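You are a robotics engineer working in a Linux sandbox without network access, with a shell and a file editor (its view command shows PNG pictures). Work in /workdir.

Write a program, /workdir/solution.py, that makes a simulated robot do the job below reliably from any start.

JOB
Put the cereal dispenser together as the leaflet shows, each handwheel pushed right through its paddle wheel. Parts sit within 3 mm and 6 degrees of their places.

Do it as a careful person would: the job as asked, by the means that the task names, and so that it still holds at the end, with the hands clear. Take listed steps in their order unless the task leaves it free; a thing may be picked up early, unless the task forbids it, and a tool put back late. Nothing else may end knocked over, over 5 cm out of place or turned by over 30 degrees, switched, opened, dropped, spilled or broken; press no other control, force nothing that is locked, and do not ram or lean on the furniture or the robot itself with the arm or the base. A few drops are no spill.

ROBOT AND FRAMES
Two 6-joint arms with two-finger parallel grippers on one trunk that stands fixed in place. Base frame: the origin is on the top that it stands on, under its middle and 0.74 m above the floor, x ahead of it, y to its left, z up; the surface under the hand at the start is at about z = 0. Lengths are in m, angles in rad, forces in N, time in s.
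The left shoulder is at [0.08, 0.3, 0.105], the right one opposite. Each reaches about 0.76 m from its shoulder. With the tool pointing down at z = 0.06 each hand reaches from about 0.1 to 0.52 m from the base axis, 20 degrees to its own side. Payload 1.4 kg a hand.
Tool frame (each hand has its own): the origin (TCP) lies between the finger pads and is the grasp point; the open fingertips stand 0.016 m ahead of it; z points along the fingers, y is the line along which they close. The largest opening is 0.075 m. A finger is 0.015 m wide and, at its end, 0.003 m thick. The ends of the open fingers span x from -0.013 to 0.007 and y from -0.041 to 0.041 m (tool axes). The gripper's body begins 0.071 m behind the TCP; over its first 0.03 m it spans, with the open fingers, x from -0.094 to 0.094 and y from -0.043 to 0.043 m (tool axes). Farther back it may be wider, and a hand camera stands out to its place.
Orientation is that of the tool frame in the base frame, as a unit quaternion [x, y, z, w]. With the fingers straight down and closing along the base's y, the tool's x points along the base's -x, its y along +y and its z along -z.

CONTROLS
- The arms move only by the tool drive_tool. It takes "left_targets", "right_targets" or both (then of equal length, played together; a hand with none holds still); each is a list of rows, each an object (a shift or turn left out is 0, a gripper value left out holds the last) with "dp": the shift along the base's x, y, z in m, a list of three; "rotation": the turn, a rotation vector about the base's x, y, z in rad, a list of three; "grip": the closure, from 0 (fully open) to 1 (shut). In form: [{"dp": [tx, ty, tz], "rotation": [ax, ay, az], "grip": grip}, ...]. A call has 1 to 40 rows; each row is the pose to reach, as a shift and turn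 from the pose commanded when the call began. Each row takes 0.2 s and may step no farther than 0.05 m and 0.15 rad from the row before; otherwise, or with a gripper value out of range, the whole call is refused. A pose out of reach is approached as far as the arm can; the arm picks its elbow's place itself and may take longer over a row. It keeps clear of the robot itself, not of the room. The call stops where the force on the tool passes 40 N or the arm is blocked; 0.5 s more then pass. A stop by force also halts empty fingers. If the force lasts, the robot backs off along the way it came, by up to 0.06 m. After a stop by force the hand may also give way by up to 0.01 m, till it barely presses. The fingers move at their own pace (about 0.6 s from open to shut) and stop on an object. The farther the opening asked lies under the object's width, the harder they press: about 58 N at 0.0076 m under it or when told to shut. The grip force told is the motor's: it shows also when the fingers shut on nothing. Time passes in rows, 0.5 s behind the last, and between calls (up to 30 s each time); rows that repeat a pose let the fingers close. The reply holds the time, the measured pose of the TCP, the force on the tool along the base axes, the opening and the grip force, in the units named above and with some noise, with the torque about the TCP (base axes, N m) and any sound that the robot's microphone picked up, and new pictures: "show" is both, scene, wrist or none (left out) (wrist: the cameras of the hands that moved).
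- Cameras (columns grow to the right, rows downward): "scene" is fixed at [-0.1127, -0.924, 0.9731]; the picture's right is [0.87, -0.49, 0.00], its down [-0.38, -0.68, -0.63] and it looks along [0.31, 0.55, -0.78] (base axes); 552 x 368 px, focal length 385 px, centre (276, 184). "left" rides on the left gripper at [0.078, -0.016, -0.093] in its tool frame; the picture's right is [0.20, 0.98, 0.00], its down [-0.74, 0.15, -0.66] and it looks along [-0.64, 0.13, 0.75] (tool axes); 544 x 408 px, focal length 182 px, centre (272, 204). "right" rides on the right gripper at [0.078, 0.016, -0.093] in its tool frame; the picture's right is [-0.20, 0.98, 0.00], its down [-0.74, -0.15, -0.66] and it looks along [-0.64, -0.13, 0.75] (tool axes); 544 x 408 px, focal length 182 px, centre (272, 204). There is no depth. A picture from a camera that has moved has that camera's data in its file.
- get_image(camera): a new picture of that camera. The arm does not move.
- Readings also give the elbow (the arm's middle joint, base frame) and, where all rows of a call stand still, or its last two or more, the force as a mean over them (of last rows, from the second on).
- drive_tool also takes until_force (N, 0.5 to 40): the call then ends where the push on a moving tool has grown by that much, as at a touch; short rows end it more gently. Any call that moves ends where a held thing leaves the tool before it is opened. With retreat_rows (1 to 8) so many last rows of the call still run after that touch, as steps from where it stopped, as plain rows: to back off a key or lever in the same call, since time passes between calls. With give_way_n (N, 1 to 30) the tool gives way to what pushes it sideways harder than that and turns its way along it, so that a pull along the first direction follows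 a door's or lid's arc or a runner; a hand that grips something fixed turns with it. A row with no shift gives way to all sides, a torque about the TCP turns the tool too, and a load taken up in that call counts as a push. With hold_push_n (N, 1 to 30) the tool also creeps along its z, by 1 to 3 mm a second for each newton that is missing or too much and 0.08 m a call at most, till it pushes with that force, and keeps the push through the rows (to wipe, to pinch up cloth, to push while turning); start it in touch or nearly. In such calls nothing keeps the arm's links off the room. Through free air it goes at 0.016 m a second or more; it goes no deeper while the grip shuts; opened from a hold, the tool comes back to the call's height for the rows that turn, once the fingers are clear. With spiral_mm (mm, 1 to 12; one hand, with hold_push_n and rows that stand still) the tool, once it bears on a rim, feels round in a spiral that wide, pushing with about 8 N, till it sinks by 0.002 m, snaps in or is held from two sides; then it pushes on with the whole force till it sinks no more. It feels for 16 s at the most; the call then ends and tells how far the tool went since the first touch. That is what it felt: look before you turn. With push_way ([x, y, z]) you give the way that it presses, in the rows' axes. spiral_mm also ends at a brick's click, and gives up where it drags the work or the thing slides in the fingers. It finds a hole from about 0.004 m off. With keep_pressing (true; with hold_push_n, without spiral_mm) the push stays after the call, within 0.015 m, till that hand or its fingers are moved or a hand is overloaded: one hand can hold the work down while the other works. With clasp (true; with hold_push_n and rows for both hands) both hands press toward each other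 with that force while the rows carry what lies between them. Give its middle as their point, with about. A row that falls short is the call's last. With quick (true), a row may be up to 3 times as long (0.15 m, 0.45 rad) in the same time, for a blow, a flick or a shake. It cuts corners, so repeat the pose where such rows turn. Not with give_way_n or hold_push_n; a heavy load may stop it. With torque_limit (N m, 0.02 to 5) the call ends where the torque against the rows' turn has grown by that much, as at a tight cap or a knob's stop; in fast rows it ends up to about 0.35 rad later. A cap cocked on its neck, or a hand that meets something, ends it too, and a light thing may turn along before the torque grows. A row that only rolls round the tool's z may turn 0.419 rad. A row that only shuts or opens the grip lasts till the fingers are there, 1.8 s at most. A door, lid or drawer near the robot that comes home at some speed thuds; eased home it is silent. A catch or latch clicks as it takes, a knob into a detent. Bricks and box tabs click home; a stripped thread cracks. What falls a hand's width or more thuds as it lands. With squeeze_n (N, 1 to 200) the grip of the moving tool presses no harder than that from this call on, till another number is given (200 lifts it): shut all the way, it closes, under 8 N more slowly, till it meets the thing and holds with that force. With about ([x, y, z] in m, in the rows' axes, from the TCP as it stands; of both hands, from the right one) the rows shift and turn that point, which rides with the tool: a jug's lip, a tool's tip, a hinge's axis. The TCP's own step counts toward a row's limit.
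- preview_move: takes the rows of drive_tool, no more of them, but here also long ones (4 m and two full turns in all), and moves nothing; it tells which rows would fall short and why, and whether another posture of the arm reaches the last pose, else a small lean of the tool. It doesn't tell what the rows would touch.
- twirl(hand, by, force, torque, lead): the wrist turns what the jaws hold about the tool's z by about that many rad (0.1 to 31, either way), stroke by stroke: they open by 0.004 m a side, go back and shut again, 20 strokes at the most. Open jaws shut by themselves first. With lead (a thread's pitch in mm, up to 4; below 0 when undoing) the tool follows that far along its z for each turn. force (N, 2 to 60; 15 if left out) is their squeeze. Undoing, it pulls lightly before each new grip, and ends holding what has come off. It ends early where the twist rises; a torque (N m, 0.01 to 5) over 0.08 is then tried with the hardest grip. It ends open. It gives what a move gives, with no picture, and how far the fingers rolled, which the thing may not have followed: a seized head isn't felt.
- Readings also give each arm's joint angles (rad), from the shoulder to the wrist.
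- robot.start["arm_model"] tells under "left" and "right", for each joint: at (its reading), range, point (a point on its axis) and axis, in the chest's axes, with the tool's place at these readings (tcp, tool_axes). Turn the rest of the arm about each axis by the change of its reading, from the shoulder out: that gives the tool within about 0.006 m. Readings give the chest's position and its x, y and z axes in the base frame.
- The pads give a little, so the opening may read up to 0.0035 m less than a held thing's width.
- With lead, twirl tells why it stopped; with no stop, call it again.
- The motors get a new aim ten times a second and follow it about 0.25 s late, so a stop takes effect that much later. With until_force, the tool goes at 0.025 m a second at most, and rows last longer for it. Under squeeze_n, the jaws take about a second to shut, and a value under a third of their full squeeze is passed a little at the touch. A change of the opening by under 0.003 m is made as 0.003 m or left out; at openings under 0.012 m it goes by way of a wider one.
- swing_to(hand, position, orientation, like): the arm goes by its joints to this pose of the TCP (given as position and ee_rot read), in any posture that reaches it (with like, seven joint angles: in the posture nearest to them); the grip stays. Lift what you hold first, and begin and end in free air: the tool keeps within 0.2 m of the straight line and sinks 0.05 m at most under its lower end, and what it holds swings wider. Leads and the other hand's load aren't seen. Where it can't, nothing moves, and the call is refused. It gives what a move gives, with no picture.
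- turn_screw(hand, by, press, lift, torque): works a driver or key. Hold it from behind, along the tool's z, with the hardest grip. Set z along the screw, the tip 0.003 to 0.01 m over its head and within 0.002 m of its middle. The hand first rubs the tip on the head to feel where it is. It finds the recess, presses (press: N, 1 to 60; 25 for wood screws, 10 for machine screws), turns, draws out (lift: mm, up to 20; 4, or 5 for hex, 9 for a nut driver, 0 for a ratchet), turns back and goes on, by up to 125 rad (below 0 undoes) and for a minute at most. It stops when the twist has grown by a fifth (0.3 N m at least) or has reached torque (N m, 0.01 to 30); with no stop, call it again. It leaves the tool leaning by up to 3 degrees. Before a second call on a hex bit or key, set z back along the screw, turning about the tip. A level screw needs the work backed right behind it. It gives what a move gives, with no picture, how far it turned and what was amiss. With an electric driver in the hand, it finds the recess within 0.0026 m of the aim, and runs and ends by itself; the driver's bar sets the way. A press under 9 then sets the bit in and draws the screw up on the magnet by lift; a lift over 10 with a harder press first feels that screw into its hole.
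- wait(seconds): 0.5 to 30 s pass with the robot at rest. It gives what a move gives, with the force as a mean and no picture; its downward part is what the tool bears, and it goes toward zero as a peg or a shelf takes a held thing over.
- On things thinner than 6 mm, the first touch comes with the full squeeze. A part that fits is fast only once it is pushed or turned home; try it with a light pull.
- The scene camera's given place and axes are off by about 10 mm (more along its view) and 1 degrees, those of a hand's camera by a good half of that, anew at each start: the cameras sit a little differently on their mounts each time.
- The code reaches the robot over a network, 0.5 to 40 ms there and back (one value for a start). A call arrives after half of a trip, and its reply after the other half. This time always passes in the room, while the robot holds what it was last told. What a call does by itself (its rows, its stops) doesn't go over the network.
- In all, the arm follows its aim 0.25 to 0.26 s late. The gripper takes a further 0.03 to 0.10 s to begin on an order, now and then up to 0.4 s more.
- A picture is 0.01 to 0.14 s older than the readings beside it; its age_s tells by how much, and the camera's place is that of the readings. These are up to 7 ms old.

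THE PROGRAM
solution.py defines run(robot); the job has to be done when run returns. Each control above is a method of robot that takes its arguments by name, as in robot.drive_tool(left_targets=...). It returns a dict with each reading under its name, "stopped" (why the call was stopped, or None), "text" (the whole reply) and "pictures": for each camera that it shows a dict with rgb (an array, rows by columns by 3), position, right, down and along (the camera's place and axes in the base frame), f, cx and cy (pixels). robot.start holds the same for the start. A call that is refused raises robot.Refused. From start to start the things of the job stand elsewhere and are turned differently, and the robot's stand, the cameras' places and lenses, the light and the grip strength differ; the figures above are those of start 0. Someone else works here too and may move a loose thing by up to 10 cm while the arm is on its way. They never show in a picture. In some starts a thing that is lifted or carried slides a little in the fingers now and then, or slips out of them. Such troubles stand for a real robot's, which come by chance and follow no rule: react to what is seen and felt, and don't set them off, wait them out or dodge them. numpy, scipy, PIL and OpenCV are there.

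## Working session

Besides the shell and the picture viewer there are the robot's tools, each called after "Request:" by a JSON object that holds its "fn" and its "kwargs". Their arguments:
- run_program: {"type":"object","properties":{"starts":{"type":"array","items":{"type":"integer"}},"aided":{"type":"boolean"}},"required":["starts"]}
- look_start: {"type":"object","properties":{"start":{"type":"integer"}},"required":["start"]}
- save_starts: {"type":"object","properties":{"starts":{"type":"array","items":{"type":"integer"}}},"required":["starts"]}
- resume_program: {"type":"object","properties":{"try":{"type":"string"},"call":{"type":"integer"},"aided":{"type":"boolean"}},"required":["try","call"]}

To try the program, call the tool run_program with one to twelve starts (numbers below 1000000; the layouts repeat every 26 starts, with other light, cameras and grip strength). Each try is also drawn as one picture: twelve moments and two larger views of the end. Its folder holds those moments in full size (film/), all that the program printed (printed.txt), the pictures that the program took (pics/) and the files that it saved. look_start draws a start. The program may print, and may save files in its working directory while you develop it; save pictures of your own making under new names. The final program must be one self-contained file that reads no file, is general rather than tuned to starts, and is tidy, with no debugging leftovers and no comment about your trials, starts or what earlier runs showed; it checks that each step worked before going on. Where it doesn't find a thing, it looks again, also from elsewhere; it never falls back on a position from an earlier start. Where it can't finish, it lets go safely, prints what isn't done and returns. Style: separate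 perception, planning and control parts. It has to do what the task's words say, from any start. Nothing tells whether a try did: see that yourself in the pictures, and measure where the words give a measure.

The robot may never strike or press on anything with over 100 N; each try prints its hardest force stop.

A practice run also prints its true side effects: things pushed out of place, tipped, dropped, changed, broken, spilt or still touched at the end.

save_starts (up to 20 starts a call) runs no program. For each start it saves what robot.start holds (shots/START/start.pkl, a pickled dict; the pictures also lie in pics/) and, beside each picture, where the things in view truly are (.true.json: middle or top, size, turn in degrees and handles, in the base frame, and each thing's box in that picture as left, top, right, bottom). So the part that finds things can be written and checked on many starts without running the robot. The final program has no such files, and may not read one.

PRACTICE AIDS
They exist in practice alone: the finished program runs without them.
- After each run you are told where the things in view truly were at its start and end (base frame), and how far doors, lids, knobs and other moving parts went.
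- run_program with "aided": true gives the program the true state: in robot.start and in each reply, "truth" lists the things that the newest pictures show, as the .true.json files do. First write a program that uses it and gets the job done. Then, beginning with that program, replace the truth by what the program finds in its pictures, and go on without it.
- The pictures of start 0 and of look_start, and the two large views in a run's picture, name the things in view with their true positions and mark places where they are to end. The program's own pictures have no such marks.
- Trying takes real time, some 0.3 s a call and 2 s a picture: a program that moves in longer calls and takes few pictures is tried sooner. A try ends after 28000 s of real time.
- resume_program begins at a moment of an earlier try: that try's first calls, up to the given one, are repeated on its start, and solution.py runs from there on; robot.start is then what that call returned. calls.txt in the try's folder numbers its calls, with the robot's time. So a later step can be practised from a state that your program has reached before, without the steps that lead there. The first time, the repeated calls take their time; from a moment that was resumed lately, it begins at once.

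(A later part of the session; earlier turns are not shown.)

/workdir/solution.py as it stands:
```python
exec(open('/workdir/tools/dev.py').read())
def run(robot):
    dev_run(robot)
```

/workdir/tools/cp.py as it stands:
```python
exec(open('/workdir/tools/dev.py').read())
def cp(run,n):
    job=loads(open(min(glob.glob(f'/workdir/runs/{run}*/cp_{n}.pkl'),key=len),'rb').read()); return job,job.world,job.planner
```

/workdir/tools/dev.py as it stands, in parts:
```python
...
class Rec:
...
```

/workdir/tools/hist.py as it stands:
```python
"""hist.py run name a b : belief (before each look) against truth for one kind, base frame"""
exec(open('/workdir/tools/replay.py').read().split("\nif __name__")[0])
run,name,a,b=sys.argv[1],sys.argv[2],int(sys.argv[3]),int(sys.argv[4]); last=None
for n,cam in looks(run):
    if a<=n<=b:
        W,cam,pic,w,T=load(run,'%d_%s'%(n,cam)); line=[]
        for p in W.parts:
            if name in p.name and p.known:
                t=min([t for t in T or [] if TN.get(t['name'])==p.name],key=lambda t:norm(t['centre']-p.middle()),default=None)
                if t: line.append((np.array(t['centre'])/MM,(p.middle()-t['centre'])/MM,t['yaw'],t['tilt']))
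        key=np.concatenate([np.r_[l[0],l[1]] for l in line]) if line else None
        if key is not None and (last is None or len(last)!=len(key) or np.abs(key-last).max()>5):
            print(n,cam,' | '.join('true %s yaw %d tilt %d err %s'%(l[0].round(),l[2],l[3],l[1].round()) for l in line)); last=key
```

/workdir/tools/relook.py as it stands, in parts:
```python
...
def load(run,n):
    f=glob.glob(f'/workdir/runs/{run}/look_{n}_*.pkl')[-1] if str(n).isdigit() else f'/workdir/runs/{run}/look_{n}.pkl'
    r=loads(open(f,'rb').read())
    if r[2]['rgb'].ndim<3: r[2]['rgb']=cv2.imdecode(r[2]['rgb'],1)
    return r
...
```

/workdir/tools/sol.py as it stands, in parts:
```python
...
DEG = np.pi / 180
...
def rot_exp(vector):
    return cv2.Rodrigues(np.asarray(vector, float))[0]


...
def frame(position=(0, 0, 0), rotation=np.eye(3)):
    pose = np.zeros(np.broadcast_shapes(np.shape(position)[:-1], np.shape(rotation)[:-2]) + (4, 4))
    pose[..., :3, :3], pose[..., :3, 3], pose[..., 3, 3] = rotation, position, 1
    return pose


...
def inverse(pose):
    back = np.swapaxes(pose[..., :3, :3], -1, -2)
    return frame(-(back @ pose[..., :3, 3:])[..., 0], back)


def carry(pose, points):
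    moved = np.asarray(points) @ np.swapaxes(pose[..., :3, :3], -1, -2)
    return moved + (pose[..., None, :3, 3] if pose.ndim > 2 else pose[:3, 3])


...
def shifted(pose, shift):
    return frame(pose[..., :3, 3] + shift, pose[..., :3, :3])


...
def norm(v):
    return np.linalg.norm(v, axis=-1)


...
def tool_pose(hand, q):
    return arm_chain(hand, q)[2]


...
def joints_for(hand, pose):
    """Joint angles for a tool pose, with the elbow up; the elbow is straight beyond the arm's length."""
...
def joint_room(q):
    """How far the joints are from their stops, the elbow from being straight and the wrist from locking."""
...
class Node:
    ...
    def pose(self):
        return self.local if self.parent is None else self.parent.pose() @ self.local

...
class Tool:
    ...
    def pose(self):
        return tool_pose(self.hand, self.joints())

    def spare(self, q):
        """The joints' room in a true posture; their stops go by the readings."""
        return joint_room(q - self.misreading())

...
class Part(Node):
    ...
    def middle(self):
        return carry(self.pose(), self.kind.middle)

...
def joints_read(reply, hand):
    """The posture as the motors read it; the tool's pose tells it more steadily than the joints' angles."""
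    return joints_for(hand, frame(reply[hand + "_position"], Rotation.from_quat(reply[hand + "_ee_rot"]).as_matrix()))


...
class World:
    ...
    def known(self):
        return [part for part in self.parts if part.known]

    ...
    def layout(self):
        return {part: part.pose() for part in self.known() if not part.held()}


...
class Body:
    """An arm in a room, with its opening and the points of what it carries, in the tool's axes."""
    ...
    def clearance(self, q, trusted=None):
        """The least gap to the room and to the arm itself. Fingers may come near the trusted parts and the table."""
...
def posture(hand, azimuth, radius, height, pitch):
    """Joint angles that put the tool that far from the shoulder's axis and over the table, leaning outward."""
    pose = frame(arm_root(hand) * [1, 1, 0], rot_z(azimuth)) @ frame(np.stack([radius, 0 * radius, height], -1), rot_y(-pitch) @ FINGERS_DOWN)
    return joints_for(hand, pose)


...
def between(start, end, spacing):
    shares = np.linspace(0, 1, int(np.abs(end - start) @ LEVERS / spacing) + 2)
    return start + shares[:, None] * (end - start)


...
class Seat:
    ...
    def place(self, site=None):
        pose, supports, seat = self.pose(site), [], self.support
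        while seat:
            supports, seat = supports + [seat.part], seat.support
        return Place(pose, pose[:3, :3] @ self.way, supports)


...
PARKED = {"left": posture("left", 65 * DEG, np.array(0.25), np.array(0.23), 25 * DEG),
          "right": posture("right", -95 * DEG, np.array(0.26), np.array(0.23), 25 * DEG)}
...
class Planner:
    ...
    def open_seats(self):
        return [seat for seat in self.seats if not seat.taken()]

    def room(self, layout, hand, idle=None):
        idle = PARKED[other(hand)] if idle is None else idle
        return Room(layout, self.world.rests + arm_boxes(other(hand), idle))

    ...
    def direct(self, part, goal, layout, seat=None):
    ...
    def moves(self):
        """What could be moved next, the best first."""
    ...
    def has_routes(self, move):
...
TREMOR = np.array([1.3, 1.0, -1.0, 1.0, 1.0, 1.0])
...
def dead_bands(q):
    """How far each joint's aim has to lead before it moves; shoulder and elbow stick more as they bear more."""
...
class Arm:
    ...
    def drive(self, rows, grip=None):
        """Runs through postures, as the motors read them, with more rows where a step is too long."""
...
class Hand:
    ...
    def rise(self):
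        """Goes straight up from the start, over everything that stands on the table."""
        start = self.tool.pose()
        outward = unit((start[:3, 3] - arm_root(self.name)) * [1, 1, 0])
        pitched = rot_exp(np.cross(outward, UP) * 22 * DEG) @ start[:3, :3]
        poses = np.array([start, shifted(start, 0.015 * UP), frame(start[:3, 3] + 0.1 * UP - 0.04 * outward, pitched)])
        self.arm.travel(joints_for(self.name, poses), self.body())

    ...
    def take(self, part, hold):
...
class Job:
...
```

```bash
cd /workdir && X="CHECKPOINT" N=110 W=130 tools/lg 027_start5 280 356
```

```text
/workdir/runs/027_start5
282 552 look left orha 0.71/96
284 555 look left orha 0.70/135
285 559 glide err [-0.6 -0.4 1.3] [-0. -0.2 0.1] F [0.0, 0.9, 0.3]
286 561 grip 0 -> 32.1
287 563 glide err [ 0.3 -0.3 -3.6] [ 0.3 0.1 -0. ] F [0.3, -0.4, -1.9]
288 563 look left orha 0.59/141
290 567 look scene 
291 567 look left st 0.57/227 br 0.53/67 ch 0.60/99 orha 0.58/141
291 567 TROUBLE the stand has moved T [-172.1 -69.9 143. ] yaw -15 tilt 93 z [0.121, 0.166] bel [-13. 2. 6.] st [0.304, -0.326]
292 567 look left orha 0.59/140
293 567 look left orha 0.59/140
294 567 look scene 
294 567 MOVE orange handwheel left 0.8 seat [ 80. 3. 127. -16. 89. -93.] [ 71. 27. 105. -30. 80. -91.] plan 0s
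296 570 look scene 
297 570 look left st 0.56/194 br 0.55/68 ch 0.51/88 orha 0.60/141
299 572 look left st 0.45/155 br 0.40/48 !ch 0.32/19 orha 0.57/140
301 580 glide err [ 0.1 0.7 -5.6] [0.6 0.1 0. ] F [-0.2, 1.8, -0.5]
301 580 misfit@64 5.7 -0.2 [-0.8 0.2 -5.7 -0. 0.6 0. ]
302 584 glide err [ 1.7 -1.1 1.9] [-0.4 -0. 0.1] F [-0.1, -2.3, -0.1]
302 584 misfit@64 2.3 -1.5 [ 1.3 1.5 1.9 -0. -0.4 0.1]
303 588 glide err [-0.3 -0.5 -0.7] [ 0. -0.1 0. ] F [-0.5, 1.1, -0.8]
303 588 misfit@64 0.7 0.4 [ 0.4 -0.4 -0.7 0.1 0. 0. ]
304 588 look left st 0.44/155 br 0.59/58 ch 0.69/111 orha 0.41/141
304 588 misfit@64 1.2 0.2 [ 0.9 -0.3 -1.2 0.4 0.3 -0. ]
305 592 glide err [ 0.9 -0.8 2.7] [-0.1 0. -0. ] F [-0.7, -1.8, -0.2]
305 592 misfit@64 2.9 -0.8 [ 1. 0.8 2.7 -0. -0.1 -0. ]
306 595 glide err [-0.9 1.4 -1.5] [ 0. -0. -0.3] F [0.5, 1.2, -0.2]
306 595 misfit@64 1.8 0.7 [-1.4 -0.7 -1.4 0. 0. -0.3]
307 598 glide err [ 0.1 1.1 -2. ] [0.3 0.1 0.1] F [0.7, -1.7, 0.1]
307 598 misfit@64 2.4 -0.3 [-1.1 0.3 -2.1 -0. 0.3 0.1]
308 598 look left st 0.43/155 br 0.57/64 ch 0.64/78 orha 0.41/140
308 598 misfit@64 2.5 -1.2 [-0.8 1.3 -2.3 0. 0.4 0.2]
309 602 glide err [0.6 0.5 3.3] [-0.4 -0.1 0.1] F [0.2, -2.1, 0.8]
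309 602 misfit@64 3.4 -0.6 [-0.4 0.6 3.4 0. -0.4 0.1]
310 605 glide err [ 0.1 -1.2 1.6] [-0.2 0. 0.2] F [0.9, -0.3, -1.0]
310 605 misfit@64 1.8 0.1 [ 1.1 -0. 1.6 -0.1 -0.2 0.2]
311 607 glide err [-1. 0.1 -0.4] [ 0.2 0.1 -0. ] F [-0.3, 0.0, -0.3]
311 607 misfit@64 0.6 1.0 [-0.3 -1. -0.5 -0.1 0.2 -0. ]
312 607 look left st 0.44/149 br 0.54/94 ch 0.71/112 orha 0.42/140
312 607 misfit@64 0.7 1.2 [-0.2 -1.2 -0.9 0.3 0.2 0.1]
313 611 glide err [-2. -1.7 1.3] [-0.1 0. -0. ] F [0.7, 0.8, -0.5]
313 611 misfit@54 1.9 2.2 [ 1.4 -2.2 1.3 -0. -0. -0. ]
314 611 look left st 0.47/130 br 0.73/67 ch 0.64/115 orha 0.43/132
314 611 misfit@54 9.6 5.7 [ 9.6 -5.7 0.8 -0.2 0.3 -0. ]
314 611 misfit@0 9.6 59.7 [ 9.6 -59.7 0.8 -0.2 0.3 -0. ]
315 613 glide err [ 1.1 1.2 -1.5] [ 0.2 0.1 -0.2] F [0.7, -1.6, -0.1]
316 616 glide err [ 0.4 0.6 -5.1] [ 0.4 -0. -0.5] F [0.3, 1.7, -1.3]
316 616 misfit@64 5.0 -0.6 [-0.4 0.5 -5.1 0.1 0.4 -0.5]
317 618 glide err [ 0.3 -0.2 0.4] [-0. -0.2 0.1] F [-0.3, -2.1, -1.4]
317 618 misfit@64 0.7 -0.3 [ 0.2 0.3 0.5 0.2 -0. 0.1]
318 618 look left st 0.45/133 br 0.68/63 ch 0.63/84 orha 0.43/136
318 618 misfit@64 5.9 -2.5 [-5.6 2.5 -0.1 0.4 -0.3 0.4]
319 621 glide err [ 1. -1.6 12.5] [-1.2 -0.3 0.2] F [0.8, -0.9, 0.4]
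319 621 misfit@64 12.9 -0.6 [ 1.8 0.6 12.8 0.1 -1.3 0.2]
320 625 glide err [ 0.1 1.9 -0.5] [0. 0.1 0. ] F [-0.7, 1.2, 0.2]
320 625 misfit@64 2.1 -0.4 [-1.9 0.4 -0.6 -0.1 0. 0. ]
321 627 glide err [-0.4 0.5 -2.6] [0.2 0.2 0. ] F [0.1, -2.7, -0.3]
321 627 misfit@64 2.9 0.2 [-0.6 -0.2 -2.7 -0.1 0.2 0. ]
322 627 look left st 0.48/150 br 0.60/100 ch 0.62/79 orha 0.42/140
322 627 misfit@64 2.8 0.8 [-1.1 -0.8 -2.7 0.1 0.3 -0.1]
323 630 glide err [-0.7 -0. -1.8] [ 0.4 -0. -0.1] F [0.0, 0.9, -0.1]
323 630 misfit@64 1.7 0.6 [-0. -0.6 -1.8 0.1 0.4 -0.1]
324 633 glide err [-1.5 -1.2 1.5] [-0.1 0. -0.2] F [0.9, -1.3, -0.9]
324 633 misfit@64 1.9 1.8 [ 1.1 -1.8 1.4 -0.1 -0. -0.2]
325 635 glide err [ 0.1 0.2 -1. ] [ 0.1 0. -0.1] F [0.4, -2.3, 0.3]
325 635 misfit@64 1.0 -0.2 [-0.2 0.2 -1. -0. 0.1 -0.1]
326 635 look left st 0.48/150 br 0.62/63 ch 0.67/70 orha 0.42/140
326 635 misfit@64 1.4 0.5 [ 0. -0.5 -1.3 -0.1 0.3 -0.1]
327 638 glide err [-2.7 1.6 -4.9] [ 0.6 0.2 -0.2] F [0.3, 1.5, -0.3]
327 638 misfit@64 5.5 2.4 [-2. -2.4 -5. -0.1 0.6 -0.1]
328 641 glide err [ 0.6 -1.4 3.2] [-0.4 0. 0.1] F [-0.6, -0.5, 0.1]
328 641 misfit@64 3.4 -0.3 [ 1.5 0.3 3.2 -0.1 -0.4 0.1]
329 644 glide err [-0.3 0.1 -1.1] [-0.1 0.1 0.1] F [0.2, 0.0, 0.4]
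329 644 misfit@64 1.2 0.2 [-0.2 -0.2 -1.1 -0.1 -0.1 0.1]
330 644 look left st 0.48/150 br 0.66/64 ch 0.62/81 orha 0.42/140
330 644 misfit@64 2.1 -0.3 [-0.2 0.3 -2. -0.1 0.1 0.2]
330 644 misfit@64 2.1 -0.3 [-0.2 0.3 -2. -0.1 0.1 0.2]
331 647 glide err [-5.3 -0.9 -2.6] [ 0.2 0.4 -0.2] F [-0.4, -2.4, -0.4]
331 647 misfit@54 3.3 5.4 [ 0.2 -5.4 -3. -0.4 0.3 -0.2]
332 650 circle 0.002 F [0.4, 0.8, -1.0]
332 650 misfit@54 5.4 3.1 [ 4.4 -3.1 2.7 -0.2 -0.6 -0.4]
333 654 circle 0.0035 F [-0.8, -1.7, -0.3]
333 654 misfit@54 2.7 2.4 [ 2.3 -2.4 -0.2 0.2 -0.3 -0.4]
334 654 look left st 0.48/136 br 0.67/74 ch 0.70/78 orha 0.44/129
334 654 misfit@54 4.6 3.2 [ 4.3 -3.3 -0.3 0.2 -0.2 -0.4]
335 662 glide err [-4.6 -2.2 1.8] [-0.6 0.2 -0.2] F [0.2, -2.8, -0.9]
335 662 misfit@0 2.3 2.5 [ 1.6 -2.5 1.7 -0.3 -0.5 -0.2]
336 662 look left st 0.47/35 br 0.60/406 ch 0.43/228 orha 0.59/18
336 662 misfit@0 4.0 5.3 [ 3.3 -5.4 0.3 -0.2 1.2 -1. ]
336 662 misfit@0 4.0 5.3 [ 3.3 -5.4 0.3 -0.2 1.2 -1. ]
337 666 glide err [ 0.9 -0.9 -1.2] [ 0.1 -0.4 -0.1] F [-0.1, 1.2, -1.4]
338 669 glide err [ 0.1 -1.5 0.7] [-0.1 -0.5 -0.5] F [0.4, -0.5, -0.8]
338 669 misfit@64 2.5 0.2 [ 1.8 -0.3 0.9 0.5 -0.2 -0.5]
339 671 glide err [ 0.2 -1. 1.4] [-0.4 -0.3 -0.2] F [-0.2, 0.2, -1.0]
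339 671 misfit@64 2.2 0.0 [ 1.2 -0. 1.6 0.2 -0.5 -0.2]
340 674 glide err [ 0.9 -1.3 1.8] [-0.5 0.1 0.1] F [0.6, -3.8, -0.5]
340 674 misfit@64 2.1 -0.6 [ 1.4 0.7 1.7 -0.1 -0.5 0.1]
341 674 look left st 0.53/130 br 0.69/67 ch 0.61/114 orha 0.40/129
341 674 misfit@64 2.2 -5.9 [ 3.2 6. 0.5 -0.4 -0.5 1.4]
342 677 glide err [ 0.8 1.1 -3.2] [ 0.3 -0.1 0.5] F [0.2, 1.0, -2.4]
342 677 misfit@64 3.5 -1.1 [-1.4 1.1 -3.1 0.1 0.3 0.5]
343 680 glide err [ 0.7 -0.7 -0.7] [0.3 0.2 0.3] F [0.4, -2.9, -1.3]
343 680 misfit@64 1.0 -0.7 [ 0.6 0.7 -0.8 -0.1 0.3 0.3]
344 680 look left st 0.55/144 br 0.59/59 ch 0.53/120 orha 0.41/140
344 680 misfit@64 1.4 -1.2 [ 0.3 1.2 -1.5 0.2 0.6 0.6]
345 682 glide err [-1.1 3.7 -6.7] [1.3 0.2 0.1] F [-0.8, -0.8, -1.7]
345 682 misfit@64 8.0 0.4 [-4.2 -0.4 -6.8 -0. 1.3 0.1]
346 685 glide err [-1.5 1.2 -0.2] [-0.1 0.2 -0.1] F [1.1, -1.6, -0.9]
346 685 misfit@64 1.3 1.4 [-1.3 -1.4 -0.3 -0.3 -0.1 -0.1]
347 688 glide err [-0.2 -1.1 5.1] [-0.5 0. 0. ] F [-0.4, -0.4, -0.3]
```

```bash
cd /workdir && export OMP_NUM_THREADS=1 OPENBLAS_NUM_THREADS=1 && cat > /tmp/a.py <<'E'
exec(open('/workdir/tools/cp.py').read())
job,W,P=cp('027_start10',273)
seat=P.open_seats()[0]; L=W.layout()
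d=P.direct(seat.part,seat.place(),L,seat)
for m in d[:6]:
    tool=W.tools[m.put.hand]; part=m.part
    joints = lambda hold, shift: joints_for(tool.hand, shifted(hold.tool, shift))
    laden = Body(tool, P.room({p: pose for p, pose in L.items() if p is not part}, tool.hand), m.take.grasp.width, carry(inverse(m.take.tool) @ m.take.place.pose, part.kind.skin))
    a,b=joints(m.take,m.take.place.way),joints(m.put,m.put.place.way)
    print(m.take.hand,'%.1f'%m.cost,a/DEG//1,b/DEG//1,P.has_routes(m),laden.clearance(np.array([a,b]))/MM, tool.spare(b))
print(P.stand.pose()[:3,3], [(p.name,(p.middle()*1000).round()) for p in W.known() if p.parent is None])
E
python3 /tmp/a.py; X="CHECKPOINT" N=30 tools/lg 027_start2 305 328
```

```text
right 3.5 [-58. -14. 133.  40.  93.   8.] [-27. -45. 119.  87.  85. -16.] False [24.09  6.8 ] 0.07853177713969672
[ 0.27 -0.3  -0.  ] [('stand', array([ 267., -299.,   66.])), ('hopper', array([ 331., -520.,   65.])), ('orange lid', array([338.,  34.,  16.])), ('hopper', array([321., -87.,  65.])), ('green handwheel', array([ 203., -540.,   17.])), ('green lid', array([ 344., -646.,   15.]))]
/workdir/runs/027_start2
306 674 look right st 0.52/56 br 0.54/468
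308 680 glide err [-0.4 0.2 0.2] [ 0.3 0.2 -0.1] F [0.8, 0.6, -0.6]
308 680 misfit@23 0.6 0.6 [-0.2 -0.4 0.2 -0.2 0.3 -0.1]
309 680 look right st 0.45/44 br 0.55/468
309 680 misfit@23 0.9 0.4 [-0. -0.9 0.2 -0.2 0.2 -0. ]
310 683 glide err [0.2 0.4 1.6] [0. 0.1 0.2] F [0.3, -0.3, -1.6]
310 683 misfit@13 0.8 1.6 [-0.4 0.3 1.6 -0. 0. 0.2]
311 683 look right st 0.36/38 br 0.55/470
311 683 misfit@13 0.7 1.6 [-0.3 0.2 1.6 0.1 0. 0.1]
312 687 glide err [ 0.2 -0.2 2.4] [ 0.3 -0.3 0.1] F [0.3, -0.2, -0.3]
312 687 misfit@0 0.4 0.3 [ 0.1 0.2 -0.1 0.3 0.2 0.1]
313 687 look right !st 0.33/57 br 0.54/463
313 687 misfit@0 0.7 0.4 [ 0.2 0.3 -0. 0.3 0.3 0.1]
315 689 grip 49 -> 49.3
316 691 glide err [2.9 1.3 2.4] [ 0.5 -1. 0.1] F [-0.6, 0.2, -0.5]
317 691 look right br 0.50/493
317 691 verify br True 0.07
317 691 DONE bridge [ 0.2 0.1 -0.1 -0.1 0.2 0.1] T [ 1. -0.1 116. ] yaw 0 tilt 0 z [0.11, 0.122] bel [-1. 0. -0.] st [0.266, -0.162]
317 691 MOVE chute left 1.1 seat [-83. -27. 139. 67. 119. 91.] [ 60. 24. 67. 60. 78. -21.] plan 0s
320 701 look left !ch 0.06/190
320 701 TROUBLE the chute is not where it was T [-131.8 -154.1 33. ] yaw 13 tilt 0 z [0.0, 0.066] bel [-507. -26. 1.] st [0.266, -0.162]
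321 701 look scene 
321 701 MOVE chute left 1.1 seat [-83. -27. 139. 67. 119. 91.] [ 60. 24. 67. 60. 78. -21.] plan 0s
323 706 look left !ch 0.02/259
323 706 TROUBLE the chute is not where it was T [-131.8 -154.1 33. ] yaw 13 tilt 0 z [0.0, 0.066] bel [-507. -26. 1.] st [0.266, -0.162]
324 706 look scene 
324 706 MOVE chute left 1.1 seat [-83. -27. 139. 67. 119. 91.] [ 60. 24. 67. 60. 78. -21.] plan 0s
326 709 look left !ch 0.02/263
326 709 TROUBLE the chute is not where it was T [-131.8 -154.1 33. ] yaw 13 tilt 0 z [0.0, 0.066] bel [-507. -26. 1.] st [0.266, -0.162]
327 709 look scene 
```

```bash
cd /workdir && export OMP_NUM_THREADS=1 OPENBLAS_NUM_THREADS=1 && python3 /tmp/oor.py
```

```text
027_start11 369 right [-65. -26. 136.  74.  92.  53.] hand 12 ball [ -2. -45. -29.] own 2 | wrist 100 (9,3) | knuckle r 151 z 242
027_start11 383 right [-18. -33. 136.  78.  98. -80.] hand 13 ball [-40.  45. -31.] own 2 | wrist 94 (9,3) | knuckle r 126 z 256
027_start11 397 right [-29. -36. 137.  79. 121.  86.] hand 13 ball [ -6. -49. -54.] own 2 | wrist 91 (9,3) | knuckle r 117 z 257
027_start11 412 right [-48. -38. 136.  74. 106.  68.] hand 16 ball [ -2. -45. -29.] own 2 | wrist 99 (9,3) | knuckle r 117 z 266
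027_start11 426 right [-23. -34. 135.  83.  99. -90.] hand 10 ball [-40.  45. -31.] own 2 | wrist 93 (9,3) | knuckle r 121 z 262
027_start11 440 right [-32. -37. 137.  78. 118.  82.] hand 11 ball [ -6. -49. -54.] own 2 | wrist 91 (9,3) | knuckle r 116 z 258
027_start11 453 right [-48. -38. 136.  74. 106.  68.] hand 16 ball [ -2. -45. -29.] own 2 | wrist 100 (9,3) | knuckle r 118 z 267
027_start11 469 right [ -52.  -31.  133.   83.   82. -101.] hand 14 ball [-40.  45. -31.] own 2 | wrist 99 (9,3) | knuckle r 131 z 264
027_start11 485 right [-56. -32. 137.  73.  99.  60.] hand 10 ball [ -2. -45. -29.] own 2 | wrist 96 (9,3) | knuckle r 134 z 249
027_start11 500 right [-80. -26. 144.  69.  72.  80.] hand 10 ball [-58. -47. -56.] own 2 | wrist 78 (9,2) | knuckle r 139 z 208
027_start11 581 left [  73.  -29.  149.   53.   98. -106.] hand 37 ball [-82. -40. -67.] own 2 | wrist 70 (9,2) | knuckle r 142 z 191
027_start20 146 right [-57. -34. 138.  75.  72. -81.] hand 9 ball [ -6.  50. -54.] own 2 | wrist 93 (9,3) | knuckle r 126 z 251
027_start20 162 right [-71. -34. 136.  80.  61. -96.] hand 12 ball [ -6.  50. -54.] own 2 | wrist 92 (9,3) | knuckle r 123 z 256
027_start20 178 right [-44. -32. 140.  70.  82. -69.] hand 10 ball [ -6.  50. -54.] own 2 | wrist 92 (9,3) | knuckle r 135 z 238
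027_start20 198 right [-76. -31. 140.  51.  97.  10.] hand -0 ball [  87.   17. -103.] own 2 | wrist 103 (7,4) | knuckle r 162 z 238
/027_start7 292 left [  75.  -27.  150.   56.  108. -105.] hand 26 ball [-82. -40. -67.] own 2 | wrist 65 (9,2) | knuckle r 140 z 186
OK
027_start11 491 right [-40.   0. 127.  76.  96. -12.] hand 2 ball [  87.   17. -103.] own 3 | wrist 123 (7,5) | knuckle r 224 z 201
027_start14 206 right [-76. -24. 137.  47.  89.  -5.] hand 5 ball [  87.   17. -103.] own 2 | wrist 109 (7,4) | knuckle r 187 z 233
027_start14 359 right [-25. -46. 124.  75.  83. -15.] hand 10 ball [  87.   17. -103.] own 3 | wrist 126 (7,5) | knuckle r 92 z 333
027_start20 186 right [-54. -21. 136.  65.  92.  12.] hand 10 ball [  87.   17. -103.] own 3 | wrist 108 (9,3) | knuckle r 171 z 226
/027_start7 219 right [-34. -28. 139.  51.  77. -32.] hand 10 ball [  87.   17. -103.] own 2 | wrist 104 (7,4) | knuckle r 169 z 234
027_start11 95 right [ -9. -20. 129.  66.  89.  -5.] hand 11 ball [  87.   17. -103.] own 3 | wrist 121 (7,5) | knuckle r 187 z 260
027_start20 150 right [-57. -36. 135.  78.  70. -82.] hand 12 ball [ -2.  46. -29.] own 2 | wrist 98 (9,3) | knuckle r 121 z 266
027_start20 200 right [-77. -31. 135.  57.  97.  10.] hand 13 ball [  87.   17. -103.] own 2 | wrist 114 (7,5) | knuckle r 162 z 261

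/014_start1 34 right [ 42. -35. 160.   5. 105.  24.] hand 88 ball [  87.   17. -103.] own 2 | wrist 55 (7,3) | knuckle r 160 z 183
/027_start7 321 left [ 70. -32. 157. -20.  86. -92.] hand 140 ball [ -44.   -0. -145.] own 2 | wrist 63 (7,3) | knuckle r 185 z 216
027_start11 498 right [-80. -26. 145.  68.  71.  80.] hand 15 ball [-58. -41. -56.] own 2 | wrist 71 (9,2) | knuckle r 137 z 201
/014_start1 22 right [ 22. -36. 154.  24.  97.  -2.] hand 19 ball [  87.   17. -103.] own 2 | wrist 74 (7,4) | knuckle r 155 z 201
/027_start7 290 left [  74.  -28.  146.   61.  106. -107.] hand 22 ball [-82. -40. -67.] own 2 | wrist 76 (9,2) | knuckle r 141 z 203
/027_start7 136 left [  9. -27. 152.  29.  99.  18.] hand 33 ball [  87.  -17. -103.] own 2 | wrist 77 (7,4) | knuckle r 168 z 182
027_start20 560 right [ 44. -13. 150.  -7.  90.  -3.] hand 125 ball [  87.   17. -103.] own 2 | wrist 82 (7,4) | knuckle r 229 z 177
/027_start2 223 left [ -8. -23. 149.  34.  68. -45.] hand 49 ball [  87.  -17. -103.] own 2 | wrist 83 (7,4) | knuckle r 175 z 182
```

```bash
cd /workdir && export OMP_NUM_THREADS=1 OPENBLAS_NUM_THREADS=1 && grep -E "FOUND|LOST" runs/027_start2/log.txt | head; python3 tools/hist.py 027_start2 chute 0 322 2>&1 | head -40; python3 tools/relook.py 027_start2 320,321
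```

```text
182   367 LOST paddle wheel left [ 138. -491.   20.] T [ 312.9 -160.6   19. ] yaw 16 tilt 90 z [0.0, 0.038] bel [ 0. -5.  1.] st [0.266, -0.162]
217   459 FOUND paddle wheel right [ 148. -491.   19.] T [ 312.9 -160.6   19. ] yaw 16 tilt 90 z [0.0, 0.038] bel [2. 4. 0.] st [0.266, -0.162]
232   488 LOST paddle wheel left [ 148. -491.   19.] T [ 312.9 -160.6   19. ] yaw 16 tilt 90 z [0.0, 0.038] bel [-3.  0. -1.] st [0.266, -0.162]
292   647 FOUND paddle wheel right [ 141. -493.   19.] T [ 312.9 -160.6   19. ] yaw 16 tilt 90 z [0.0, 0.038] bel [-0. -4. -1.] st [0.266, -0.162]
0 left true [ 99. -47.  33.] yaw -71 tilt 0 err [-75. 491.   0.]
4 left true [ 99. -47.  33.] yaw -71 tilt 0 err [-82. 506.   0.]
6 left true [ 99. -47.  33.] yaw -71 tilt 0 err [-72. 504.   0.]
32 left true [ 99. -47.  33.] yaw -71 tilt 0 err [-70. 505.   0.] | true [ 99. -47.  33.] yaw -71 tilt 0 err [ 8. -1.  0.]
60 right true [ 99. -47.  33.] yaw -71 tilt 0 err [-68. 505.   0.] | true [ 99. -47.  33.] yaw -71 tilt 0 err [-0.  3.  0.]
139 scene true [ 99. -47.  33.] yaw -71 tilt 0 err [-69. 501.   0.] | true [ 99. -47.  33.] yaw -71 tilt 0 err [ 5. -0.  0.]
320 !ch 0.06/190
321 br 0.55/28 grli 0.69/61 orli 0.72/46 ch 0.42/47 ch 0.46/30 !orha 0.15/17 pawh 0.54/15
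```

View /workdir/view/a.png

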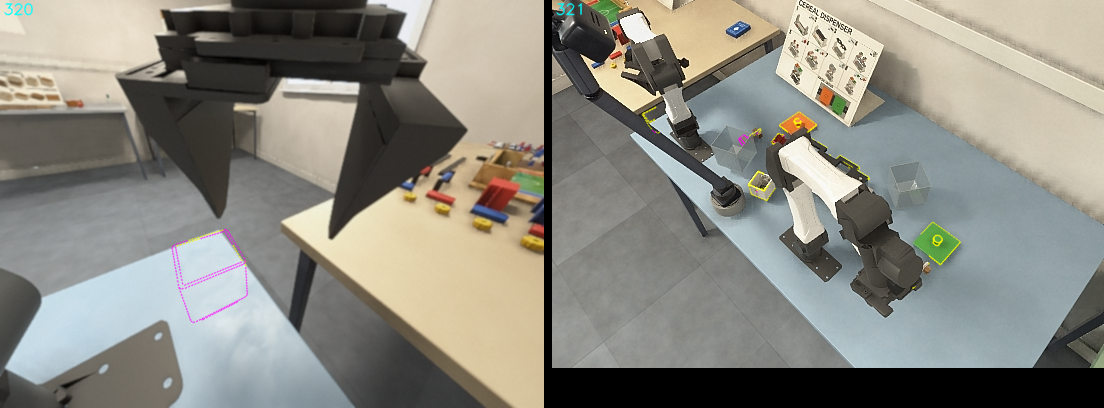

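```bash
cd /workdir && cat > /tmp/g.py <<'E'
import re,glob,numpy as np
for run in sorted(glob.glob('/workdir/runs/027*')):
    L=open(run+'/log.txt').read().split('\n'); hand=None; D={}
    for i,l in enumerate(L):
        m=re.match(r'.*MOVE (.*) (left|right) ',l)
        if m: hand=(m[2][0],m[1].split()[-1][:4])
        if 'glide err' in l and 'misfit@' in L[i+1] and float(L[i+1].split('@')[1].split()[0]) in (7,23,19,25,64,9,10):
            e=[float(x) for x in l.split('[')[1].split(']')[0].split()]; F=eval(l.split('F ')[1]); D.setdefault(hand,[]).append((np.linalg.norm(e),np.linalg.norm(F)))
    print(run[-7:],' '.join('%s%s n%d %.1f/%.0f F%.0f'%(k[0].upper(),k[1],len(v),np.median(np.array(v)[:,0]),np.max(np.array(v)[:,0]),np.max(np.array(v)[:,1])) for k,v in D.items()))
E
python3 /tmp/g.py; X="CHECKPOINT" N=14 tools/lg 027_start11 135 160
```

```text
_start0 Rtray n3 1.3/2 F2 Rbrid n13 0.7/2 F4 Rchut n7 1.1/1 F2 Rwhee n6 0.6/1 F3 Lhand n4 1.6/3 F2 Rhand n6 1.0/2 F3 Rhopp n17 1.8/3 F6 Rlid n61 1.8/10 F7
start10 Rtray n6 1.6/3 F2 Rbrid n3 1.0/1 F2 Rchut n8 1.1/2 F3 Rwhee n4 1.0/2 F3 Lhand n18 2.3/4 F3
start11 Rtray n45 10.4/26 F38 Rbrid n2 0.9/1 F3 Rchut n5 0.6/2 F2 Rwhee n3 0.8/1 F2 Lhand n48 1.4/8 F4 Rhand n4 0.8/1 F3 Rhopp n5 1.0/4 F3
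start14 Rtray n3 0.6/2 F2 Rbrid n4 0.9/1 F2 Rchut n5 1.1/2 F3 Rwhee n2 1.0/1 F2 Lhand n13 1.4/4 F3 Rhand n3 1.5/2 F2 Rhopp n12 1.8/3 F7 Rlid n10 1.2/2 F4
_start2 Rtray n10 1.2/2 F2 Lbrid n26 2.3/7 F11 Rbrid n1 0.5/0 F1
start20 Rtray n1 1.1/1 F1 Rbrid n4 0.7/2 F2 Rchut n4 0.9/1 F1 Rwhee n5 0.8/1 F2 Lhand n3 0.6/2 F1 Rhand n7 1.6/2 F2 Rhopp n30 1.5/3 F5 Rlid n9 1.2/3 F3
_start5 Rtray n4 1.1/2 F2 Rbrid n5 1.3/3 F3 Rchut n7 1.3/2 F4 Rwhee n3 0.7/1 F3 Lhand n79 2.4/13 F4 Rhand n9 1.6/3 F3 Rhopp n10 1.3/2 F4 Rlid n19 1.4/4 F4
_start7 Rtray n10 0.9/2 F3 Lbrid n19 2.1/4 F9 Rchut n4 0.6/1 F3 Rwhee n2 0.7/1 F1 Lhand n15 2.0/3 F5 Rhand n8 1.2/2 F3 Lhopp n5 1.2/4 F6 Rhopp n10 1.2/2 F5 Llid n24 1.8/7 F8 Rlid n28 1.1/3 F4
/workdir/runs/027_start11
135 248 glide err [23. 4.4 11.1] [ 1.1 -6.2 1.9] F [7.0, -0.7, 5.8]
135 248 misfit@7 29.7 18.4 [-5.2 25.8 15.6 6.2 0.8 2. ]
136 253 glide err [22.2 4.5 10.5] [ 1.4 -6. 0.3] F [6.4, -2.1, 12.0]
136 253 misfit@7 26.0 18.0 [-4.3 24.9 14.9 6.1 1.1 0.3]
137 257 glide err [20.2 3.8 8.5] [ 1. -5.1 0.1] F [10.5, -1.2, 17.6]
137 257 misfit@7 23.1 14.6 [-3.3 22.5 12.2 5.1 0.7 0.1]
138 257 look right st 0.57/231 !tr 0.08/229
138 257 misfit@7 27.7 17.0 [-6. 26.3 14.1 5.5 1.1 0.4]
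139 262 glide err [22.5 5.7 7.1] [ 1.6 -5.7 0.3] F [10.3, -3.2, 22.0]
139 262 misfit@7 26.5 14.4 [-5.7 25.1 11.2 5.7 1.4 0.3]
140 266 glide err [22. 5.7 6.8] [ 1.8 -5.7 0.5] F [11.3, -2.5, 26.6]
140 266 misfit@7 26.3 14.3 [-5.9 24.7 10.9 5.8 1.6 0.5]
141 271 glide err [21.1 5.9 6.2] [ 1.7 -5.8 0.4] F [9.2, -5.4, 32.0]
141 271 misfit@7 25.5 13.7 [-6.1 23.8 10.5 5.9 1.4 0.5]
```

```bash
cd /workdir && export OMP_NUM_THREADS=1 OPENBLAS_NUM_THREADS=1 && cat > /tmp/rest.py <<'E'
exec(open('/workdir/tools/dev.py').read())
def seq(run):
    f=open('/workdir/runs/%s/moves.pkl'%run,'rb'); cmd={}; out=[]
    while 1:
        try: n,kw,r=pickle.load(f)
        except EOFError: break
        h='left' if 'left_targets' in kw else 'right'; rows=kw[h+'_targets']; q=joints_read(r,h)
        if h not in cmd or r['stopped'] or 'short by' in r['text']:
            cmd[h]=tool_pose(h,q); out.append((n,h,None,q,r)); continue
        b=cmd[h]; P=np.array([frame(b[:3,3]+t['dp'],rot_exp(t['rotation'])@b[:3,:3]) for t in rows]); cmd[h]=P[-1]
        out.append((n,h,joints_for(h,P),q,r))
    return out
if __name__=='__main__':
    for n,h,C,q,r in seq(sys.argv[1]):
        if int(sys.argv[2])<=n<=int(sys.argv[3]) and C is not None and len(C)>8:
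            print(n,h[0],len(C),'err',((q-C[-1])/DEG).round(2),'last',((C[-2]-C[-1])/DEG).round(1), 'mv',((C[-1]-C[0]+(C[0]-C[1])/2)/DEG).round(0))
E
python3 /tmp/rest.py 027_start5 300 330; python3 /tmp/rest.py 027_start5 180 200
```

```text
300 l 18 err [-0.88  0.    0.68  0.05 -2.43 -0.17] last [-0.5 -1.9  1.3 -1.6 -1.  -1. ] mv [-2.  9. -9. -0. -1. -0.]
301 l 19 err [-0.85  0.08  0.88  0.   -2.35 -0.12] last [ 0.5  2.1 -1.3  1.5  1.   0.9] mv [-1. -2.  1. -1. -1. -1.]
302 l 17 err [-1.02  0.11  0.41 -0.17 -2.41 -0.11] last [-0.5 -2.1  1.2 -1.5 -1.  -0.9] mv [-0. -2.  1. -1. -1. -1.]
303 l 15 err [-0.9   0.2   0.48 -0.13 -2.31 -0.17] last [ 0.5  2.1 -1.3  1.4  1.   0.9] mv [-0. -1.  1. -1. -1. -1.]
305 l 14 err [-1.05  0.04  0.04  0.37 -2.51 -0.19] last [ 0.5  2.  -1.2  1.4  1.   0.9] mv [-0. -1.  1. -1. -1. -1.]
306 l 14 err [-1.03 -0.1   0.9  -0.31 -2.75 -0.28] last [ 0.5  2.  -1.4  1.6  1.   0.8] mv [-0. -1.  1. -1. -1. -1.]
307 l 13 err [-1.02 -0.08  0.9  -0.01 -2.55 -0.22] last [ 0.5  1.9 -1.5  1.7  1.   0.8] mv [-0. -1.  1. -1. -1. -1.]
309 l 12 err [-1.07 -0.36  0.88 -0.27 -2.51 -0.23] last [ 0.5  1.8 -1.5  1.7  1.   0.8] mv [-0. -1.  1. -1. -1. -1.]
310 l 13 err [-0.99 -0.09  0.42 -0.1  -2.31 -0.12] last [ 0.5  1.9 -1.5  1.6  1.   0.8] mv [-0. -1.  1. -1. -1. -1.]
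311 l 10 err [-0.9  -0.19  0.55  0.15 -2.3  -0.08] last [ 0.5  1.8 -1.6  1.6  1.   0.8] mv [ 0.  0. -0.  0.  0.  0.]
313 l 12 err [-0.68  0.01  0.03  0.37 -2.07 -0.07] last [ 0.5  1.7 -1.5  1.6  1.   0.8] mv [-1. -0.  0. -0. -1. -0.]
316 l 12 err [-1.22  0.16  0.99 -0.25 -3.04 -0.42] last [ 0.5  1.7 -1.5  1.6  1.   0.8] mv [ 0. -0.  1. -1.  0. -0.]
317 l 11 err [-1.12  0.06  0.76 -0.15 -2.64 -0.44] last [-0.5 -1.7  1.6 -1.6 -1.1 -0.8] mv [ 0. -0. -0.  0.  0.  0.]
319 l 11 err [-1.12 -0.54 -0.14  0.1  -2.41 -0.46] last [-0.5 -1.7  1.6 -1.5 -1.1 -0.8] mv [ 0.  0. -0.  0. -0.  0.]
320 l 13 err [-1.18 -0.6   0.78 -0.21 -2.54 -0.34] last [-0.5 -1.9  1.7 -1.5 -1.  -0.8] mv [ 0.  0.  0. -0. -0.  0.]
321 l 10 err [-1.12 -0.36  0.85 -0.35 -2.49 -0.26] last [ 0.5  1.9 -1.7  1.5  1.   0.8] mv [ 0.  0. -0.  0.  0.  0.]
323 l 10 err [-1.09 -0.32  0.72  0.04 -2.57 -0.42] last [ 0.5  1.9 -1.7  1.4  1.   0.8] mv [ 0.  0. -0.  0.  0.  0.]
324 l 10 err [-0.97 -0.35  0.39  0.2  -2.61 -0.34] last [ 0.5  1.8 -1.6  1.4  1.   0.8] mv [ 0.  0. -0.  0.  0.  0.]
325 l 10 err [-1.08 -0.31  0.61  0.06 -2.69 -0.36] last [ 0.5  1.8 -1.7  1.4  1.   0.8] mv [ 0.  0. -0.  0.  0.  0.]
327 l 10 err [-0.8  -0.36  1.24  0.06 -2.58 -0.23] last [ 0.5  1.7 -1.6  1.4  1.   0.8] mv [ 0.  0. -0.  0.  0.  0.]
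328 l 11 err [-0.92 -0.3   0.47  0.19 -2.53 -0.16] last [-0.5 -1.6  1.7 -1.4 -1.  -0.8] mv [-0.  0. -0. -0. -0. -0.]
329 l 10 err [-0.86 -0.2   0.83 -0.18 -2.44 -0.1 ] last [ 0.5  1.7 -1.7  1.4  1.   0.8] mv [ 0.  0. -0.  0.  0.  0.]
180 r 10 err [-1.57  0.59 -0.83  1.59 -1.55 -2.09] last [ 0.5  1.3 -1.6  1.9  1.1  0.8] mv [ 0.  0. -0.  0.  0.  0.]
182 r 9 err [-1.8   0.51 -0.24  0.85 -1.64 -2.32] last [-0.5 -1.2  1.6 -1.9 -1.1 -0.8] mv [-0. -1. -3.  4. -0. -0.]
184 r 17 err [-1.58 -0.79  0.79 -1.39 -1.8  -3.16] last [0. 0. 0. 0. 0. 0.] mv [-25.  -6. -20.   7.  15.  35.]
187 r 16 err [-0.78 -1.85  2.08 -2.61 -0.79 -1.77] last [0. 0. 0. 0. 0. 0.] mv [-30.  16. -10.  10.  -1.  38.]
189 r 11 err [-0.62 -0.95  0.73 -0.5  -1.03 -1.3 ] last [-0.5 -1.3  1.5 -1.8 -1.1 -0.8] mv [ 0.  0.  0.  0.  0. -0.]
190 r 11 err [-0.46 -0.98  0.87 -0.7  -0.73 -1.04] last [-0.6 -1.2  1.6 -1.8 -1.2 -0.8] mv [-0. -0.  0. -0. -0. -0.]
192 r 10 err [-0.36 -1.11  1.11 -0.81 -0.67 -0.84] last [ 0.6  1.2 -1.5  1.7  1.4  0.8] mv [ 0.  0. -0.  0.  0.  0.]
194 r 11 err [-0.57 -1.07  0.79 -0.46 -1.04 -0.83] last [-0.6 -1.2  1.6 -1.7 -1.4 -0.8] mv [-0. -0.  1. -1. -0. -0.]
196 r 13 err [-0.25 -1.73  0.8  -0.48 -0.73 -0.79] last [-0.6 -1.2  1.6 -1.7 -1.4 -0.8] mv [ 0. -0.  2. -2.  0. -0.]
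200 r 11 err [-0.3  -0.86  0.65 -1.54 -0.8  -0.81] last [-0.6 -1.1  1.6 -1.7 -1.3 -0.8] mv [-0. -0. -5.  6. -0. -0.]
```

```bash
cd /workdir; cat > solution.py <<'E'
exec(open('/workdir/tools/dev.py').read())
def run(robot):
    global REC
    REC=Rec(robot); job=Job(REC); out=[]
    for h in job.hands.values(): h.rise()
    for name,az in (('left',20),('right',-60)):
        H=job.hands[name]; A=H.arm
        for r,z,p,roll in ((.2,.24,0,0),(.3,.22,0,0),(.38,.21,0,0),(.22,.3,25,0),(.36,.3,25,0),(.45,.26,25,0),(.3,.34,50,0),(.45,.3,50,0),(.55,.25,50,0),(.36,.3,80,0),(.46,.27,80,0),(.46,.27,80,1.5),(.56,.25,80,1.5),(.63,.25,80,1.5),(.4,.25,100,1.5)):
            q=posture(name,(az+(40 if name=='left' and r>.4 else 0))*DEG,np.array(r),np.array(z),p*DEG); q[5]=-roll
            if joint_room(q)<.1: print('skip',r,z,p); continue
            try:
                A.drive(between(A.aim,q,.03)); res=[]
                for s in (1,-1,1):
                    d=s*TREMOR*np.array([3,7,5,5,4,3])*DEG
                    A.drive(q+np.r_[.5,1,1,1,.8,.6,.45,.3,.15,0,0,0][:,None]*d); res.append(A.tool.q.copy())
                b=((res[0]+res[2])/2-res[1])/2*np.sign(TREMOR); m=((res[0]+res[2])/2+res[1])/2-q
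                out.append((name,q,b,m)); print(name[0],(q/DEG).round(),'band',(b/DEG).round(2),'model',(dead_bands(q)/DEG).round(2)[1:4],'mid',(m/DEG).round(1)[1:4])
            except Trouble as t: print(t)
        A.drive(between(A.aim,PARKED[name],.03))
    pickle.dump(out,open('bands.pkl','wb'))
E
```

```text
(no output)
```

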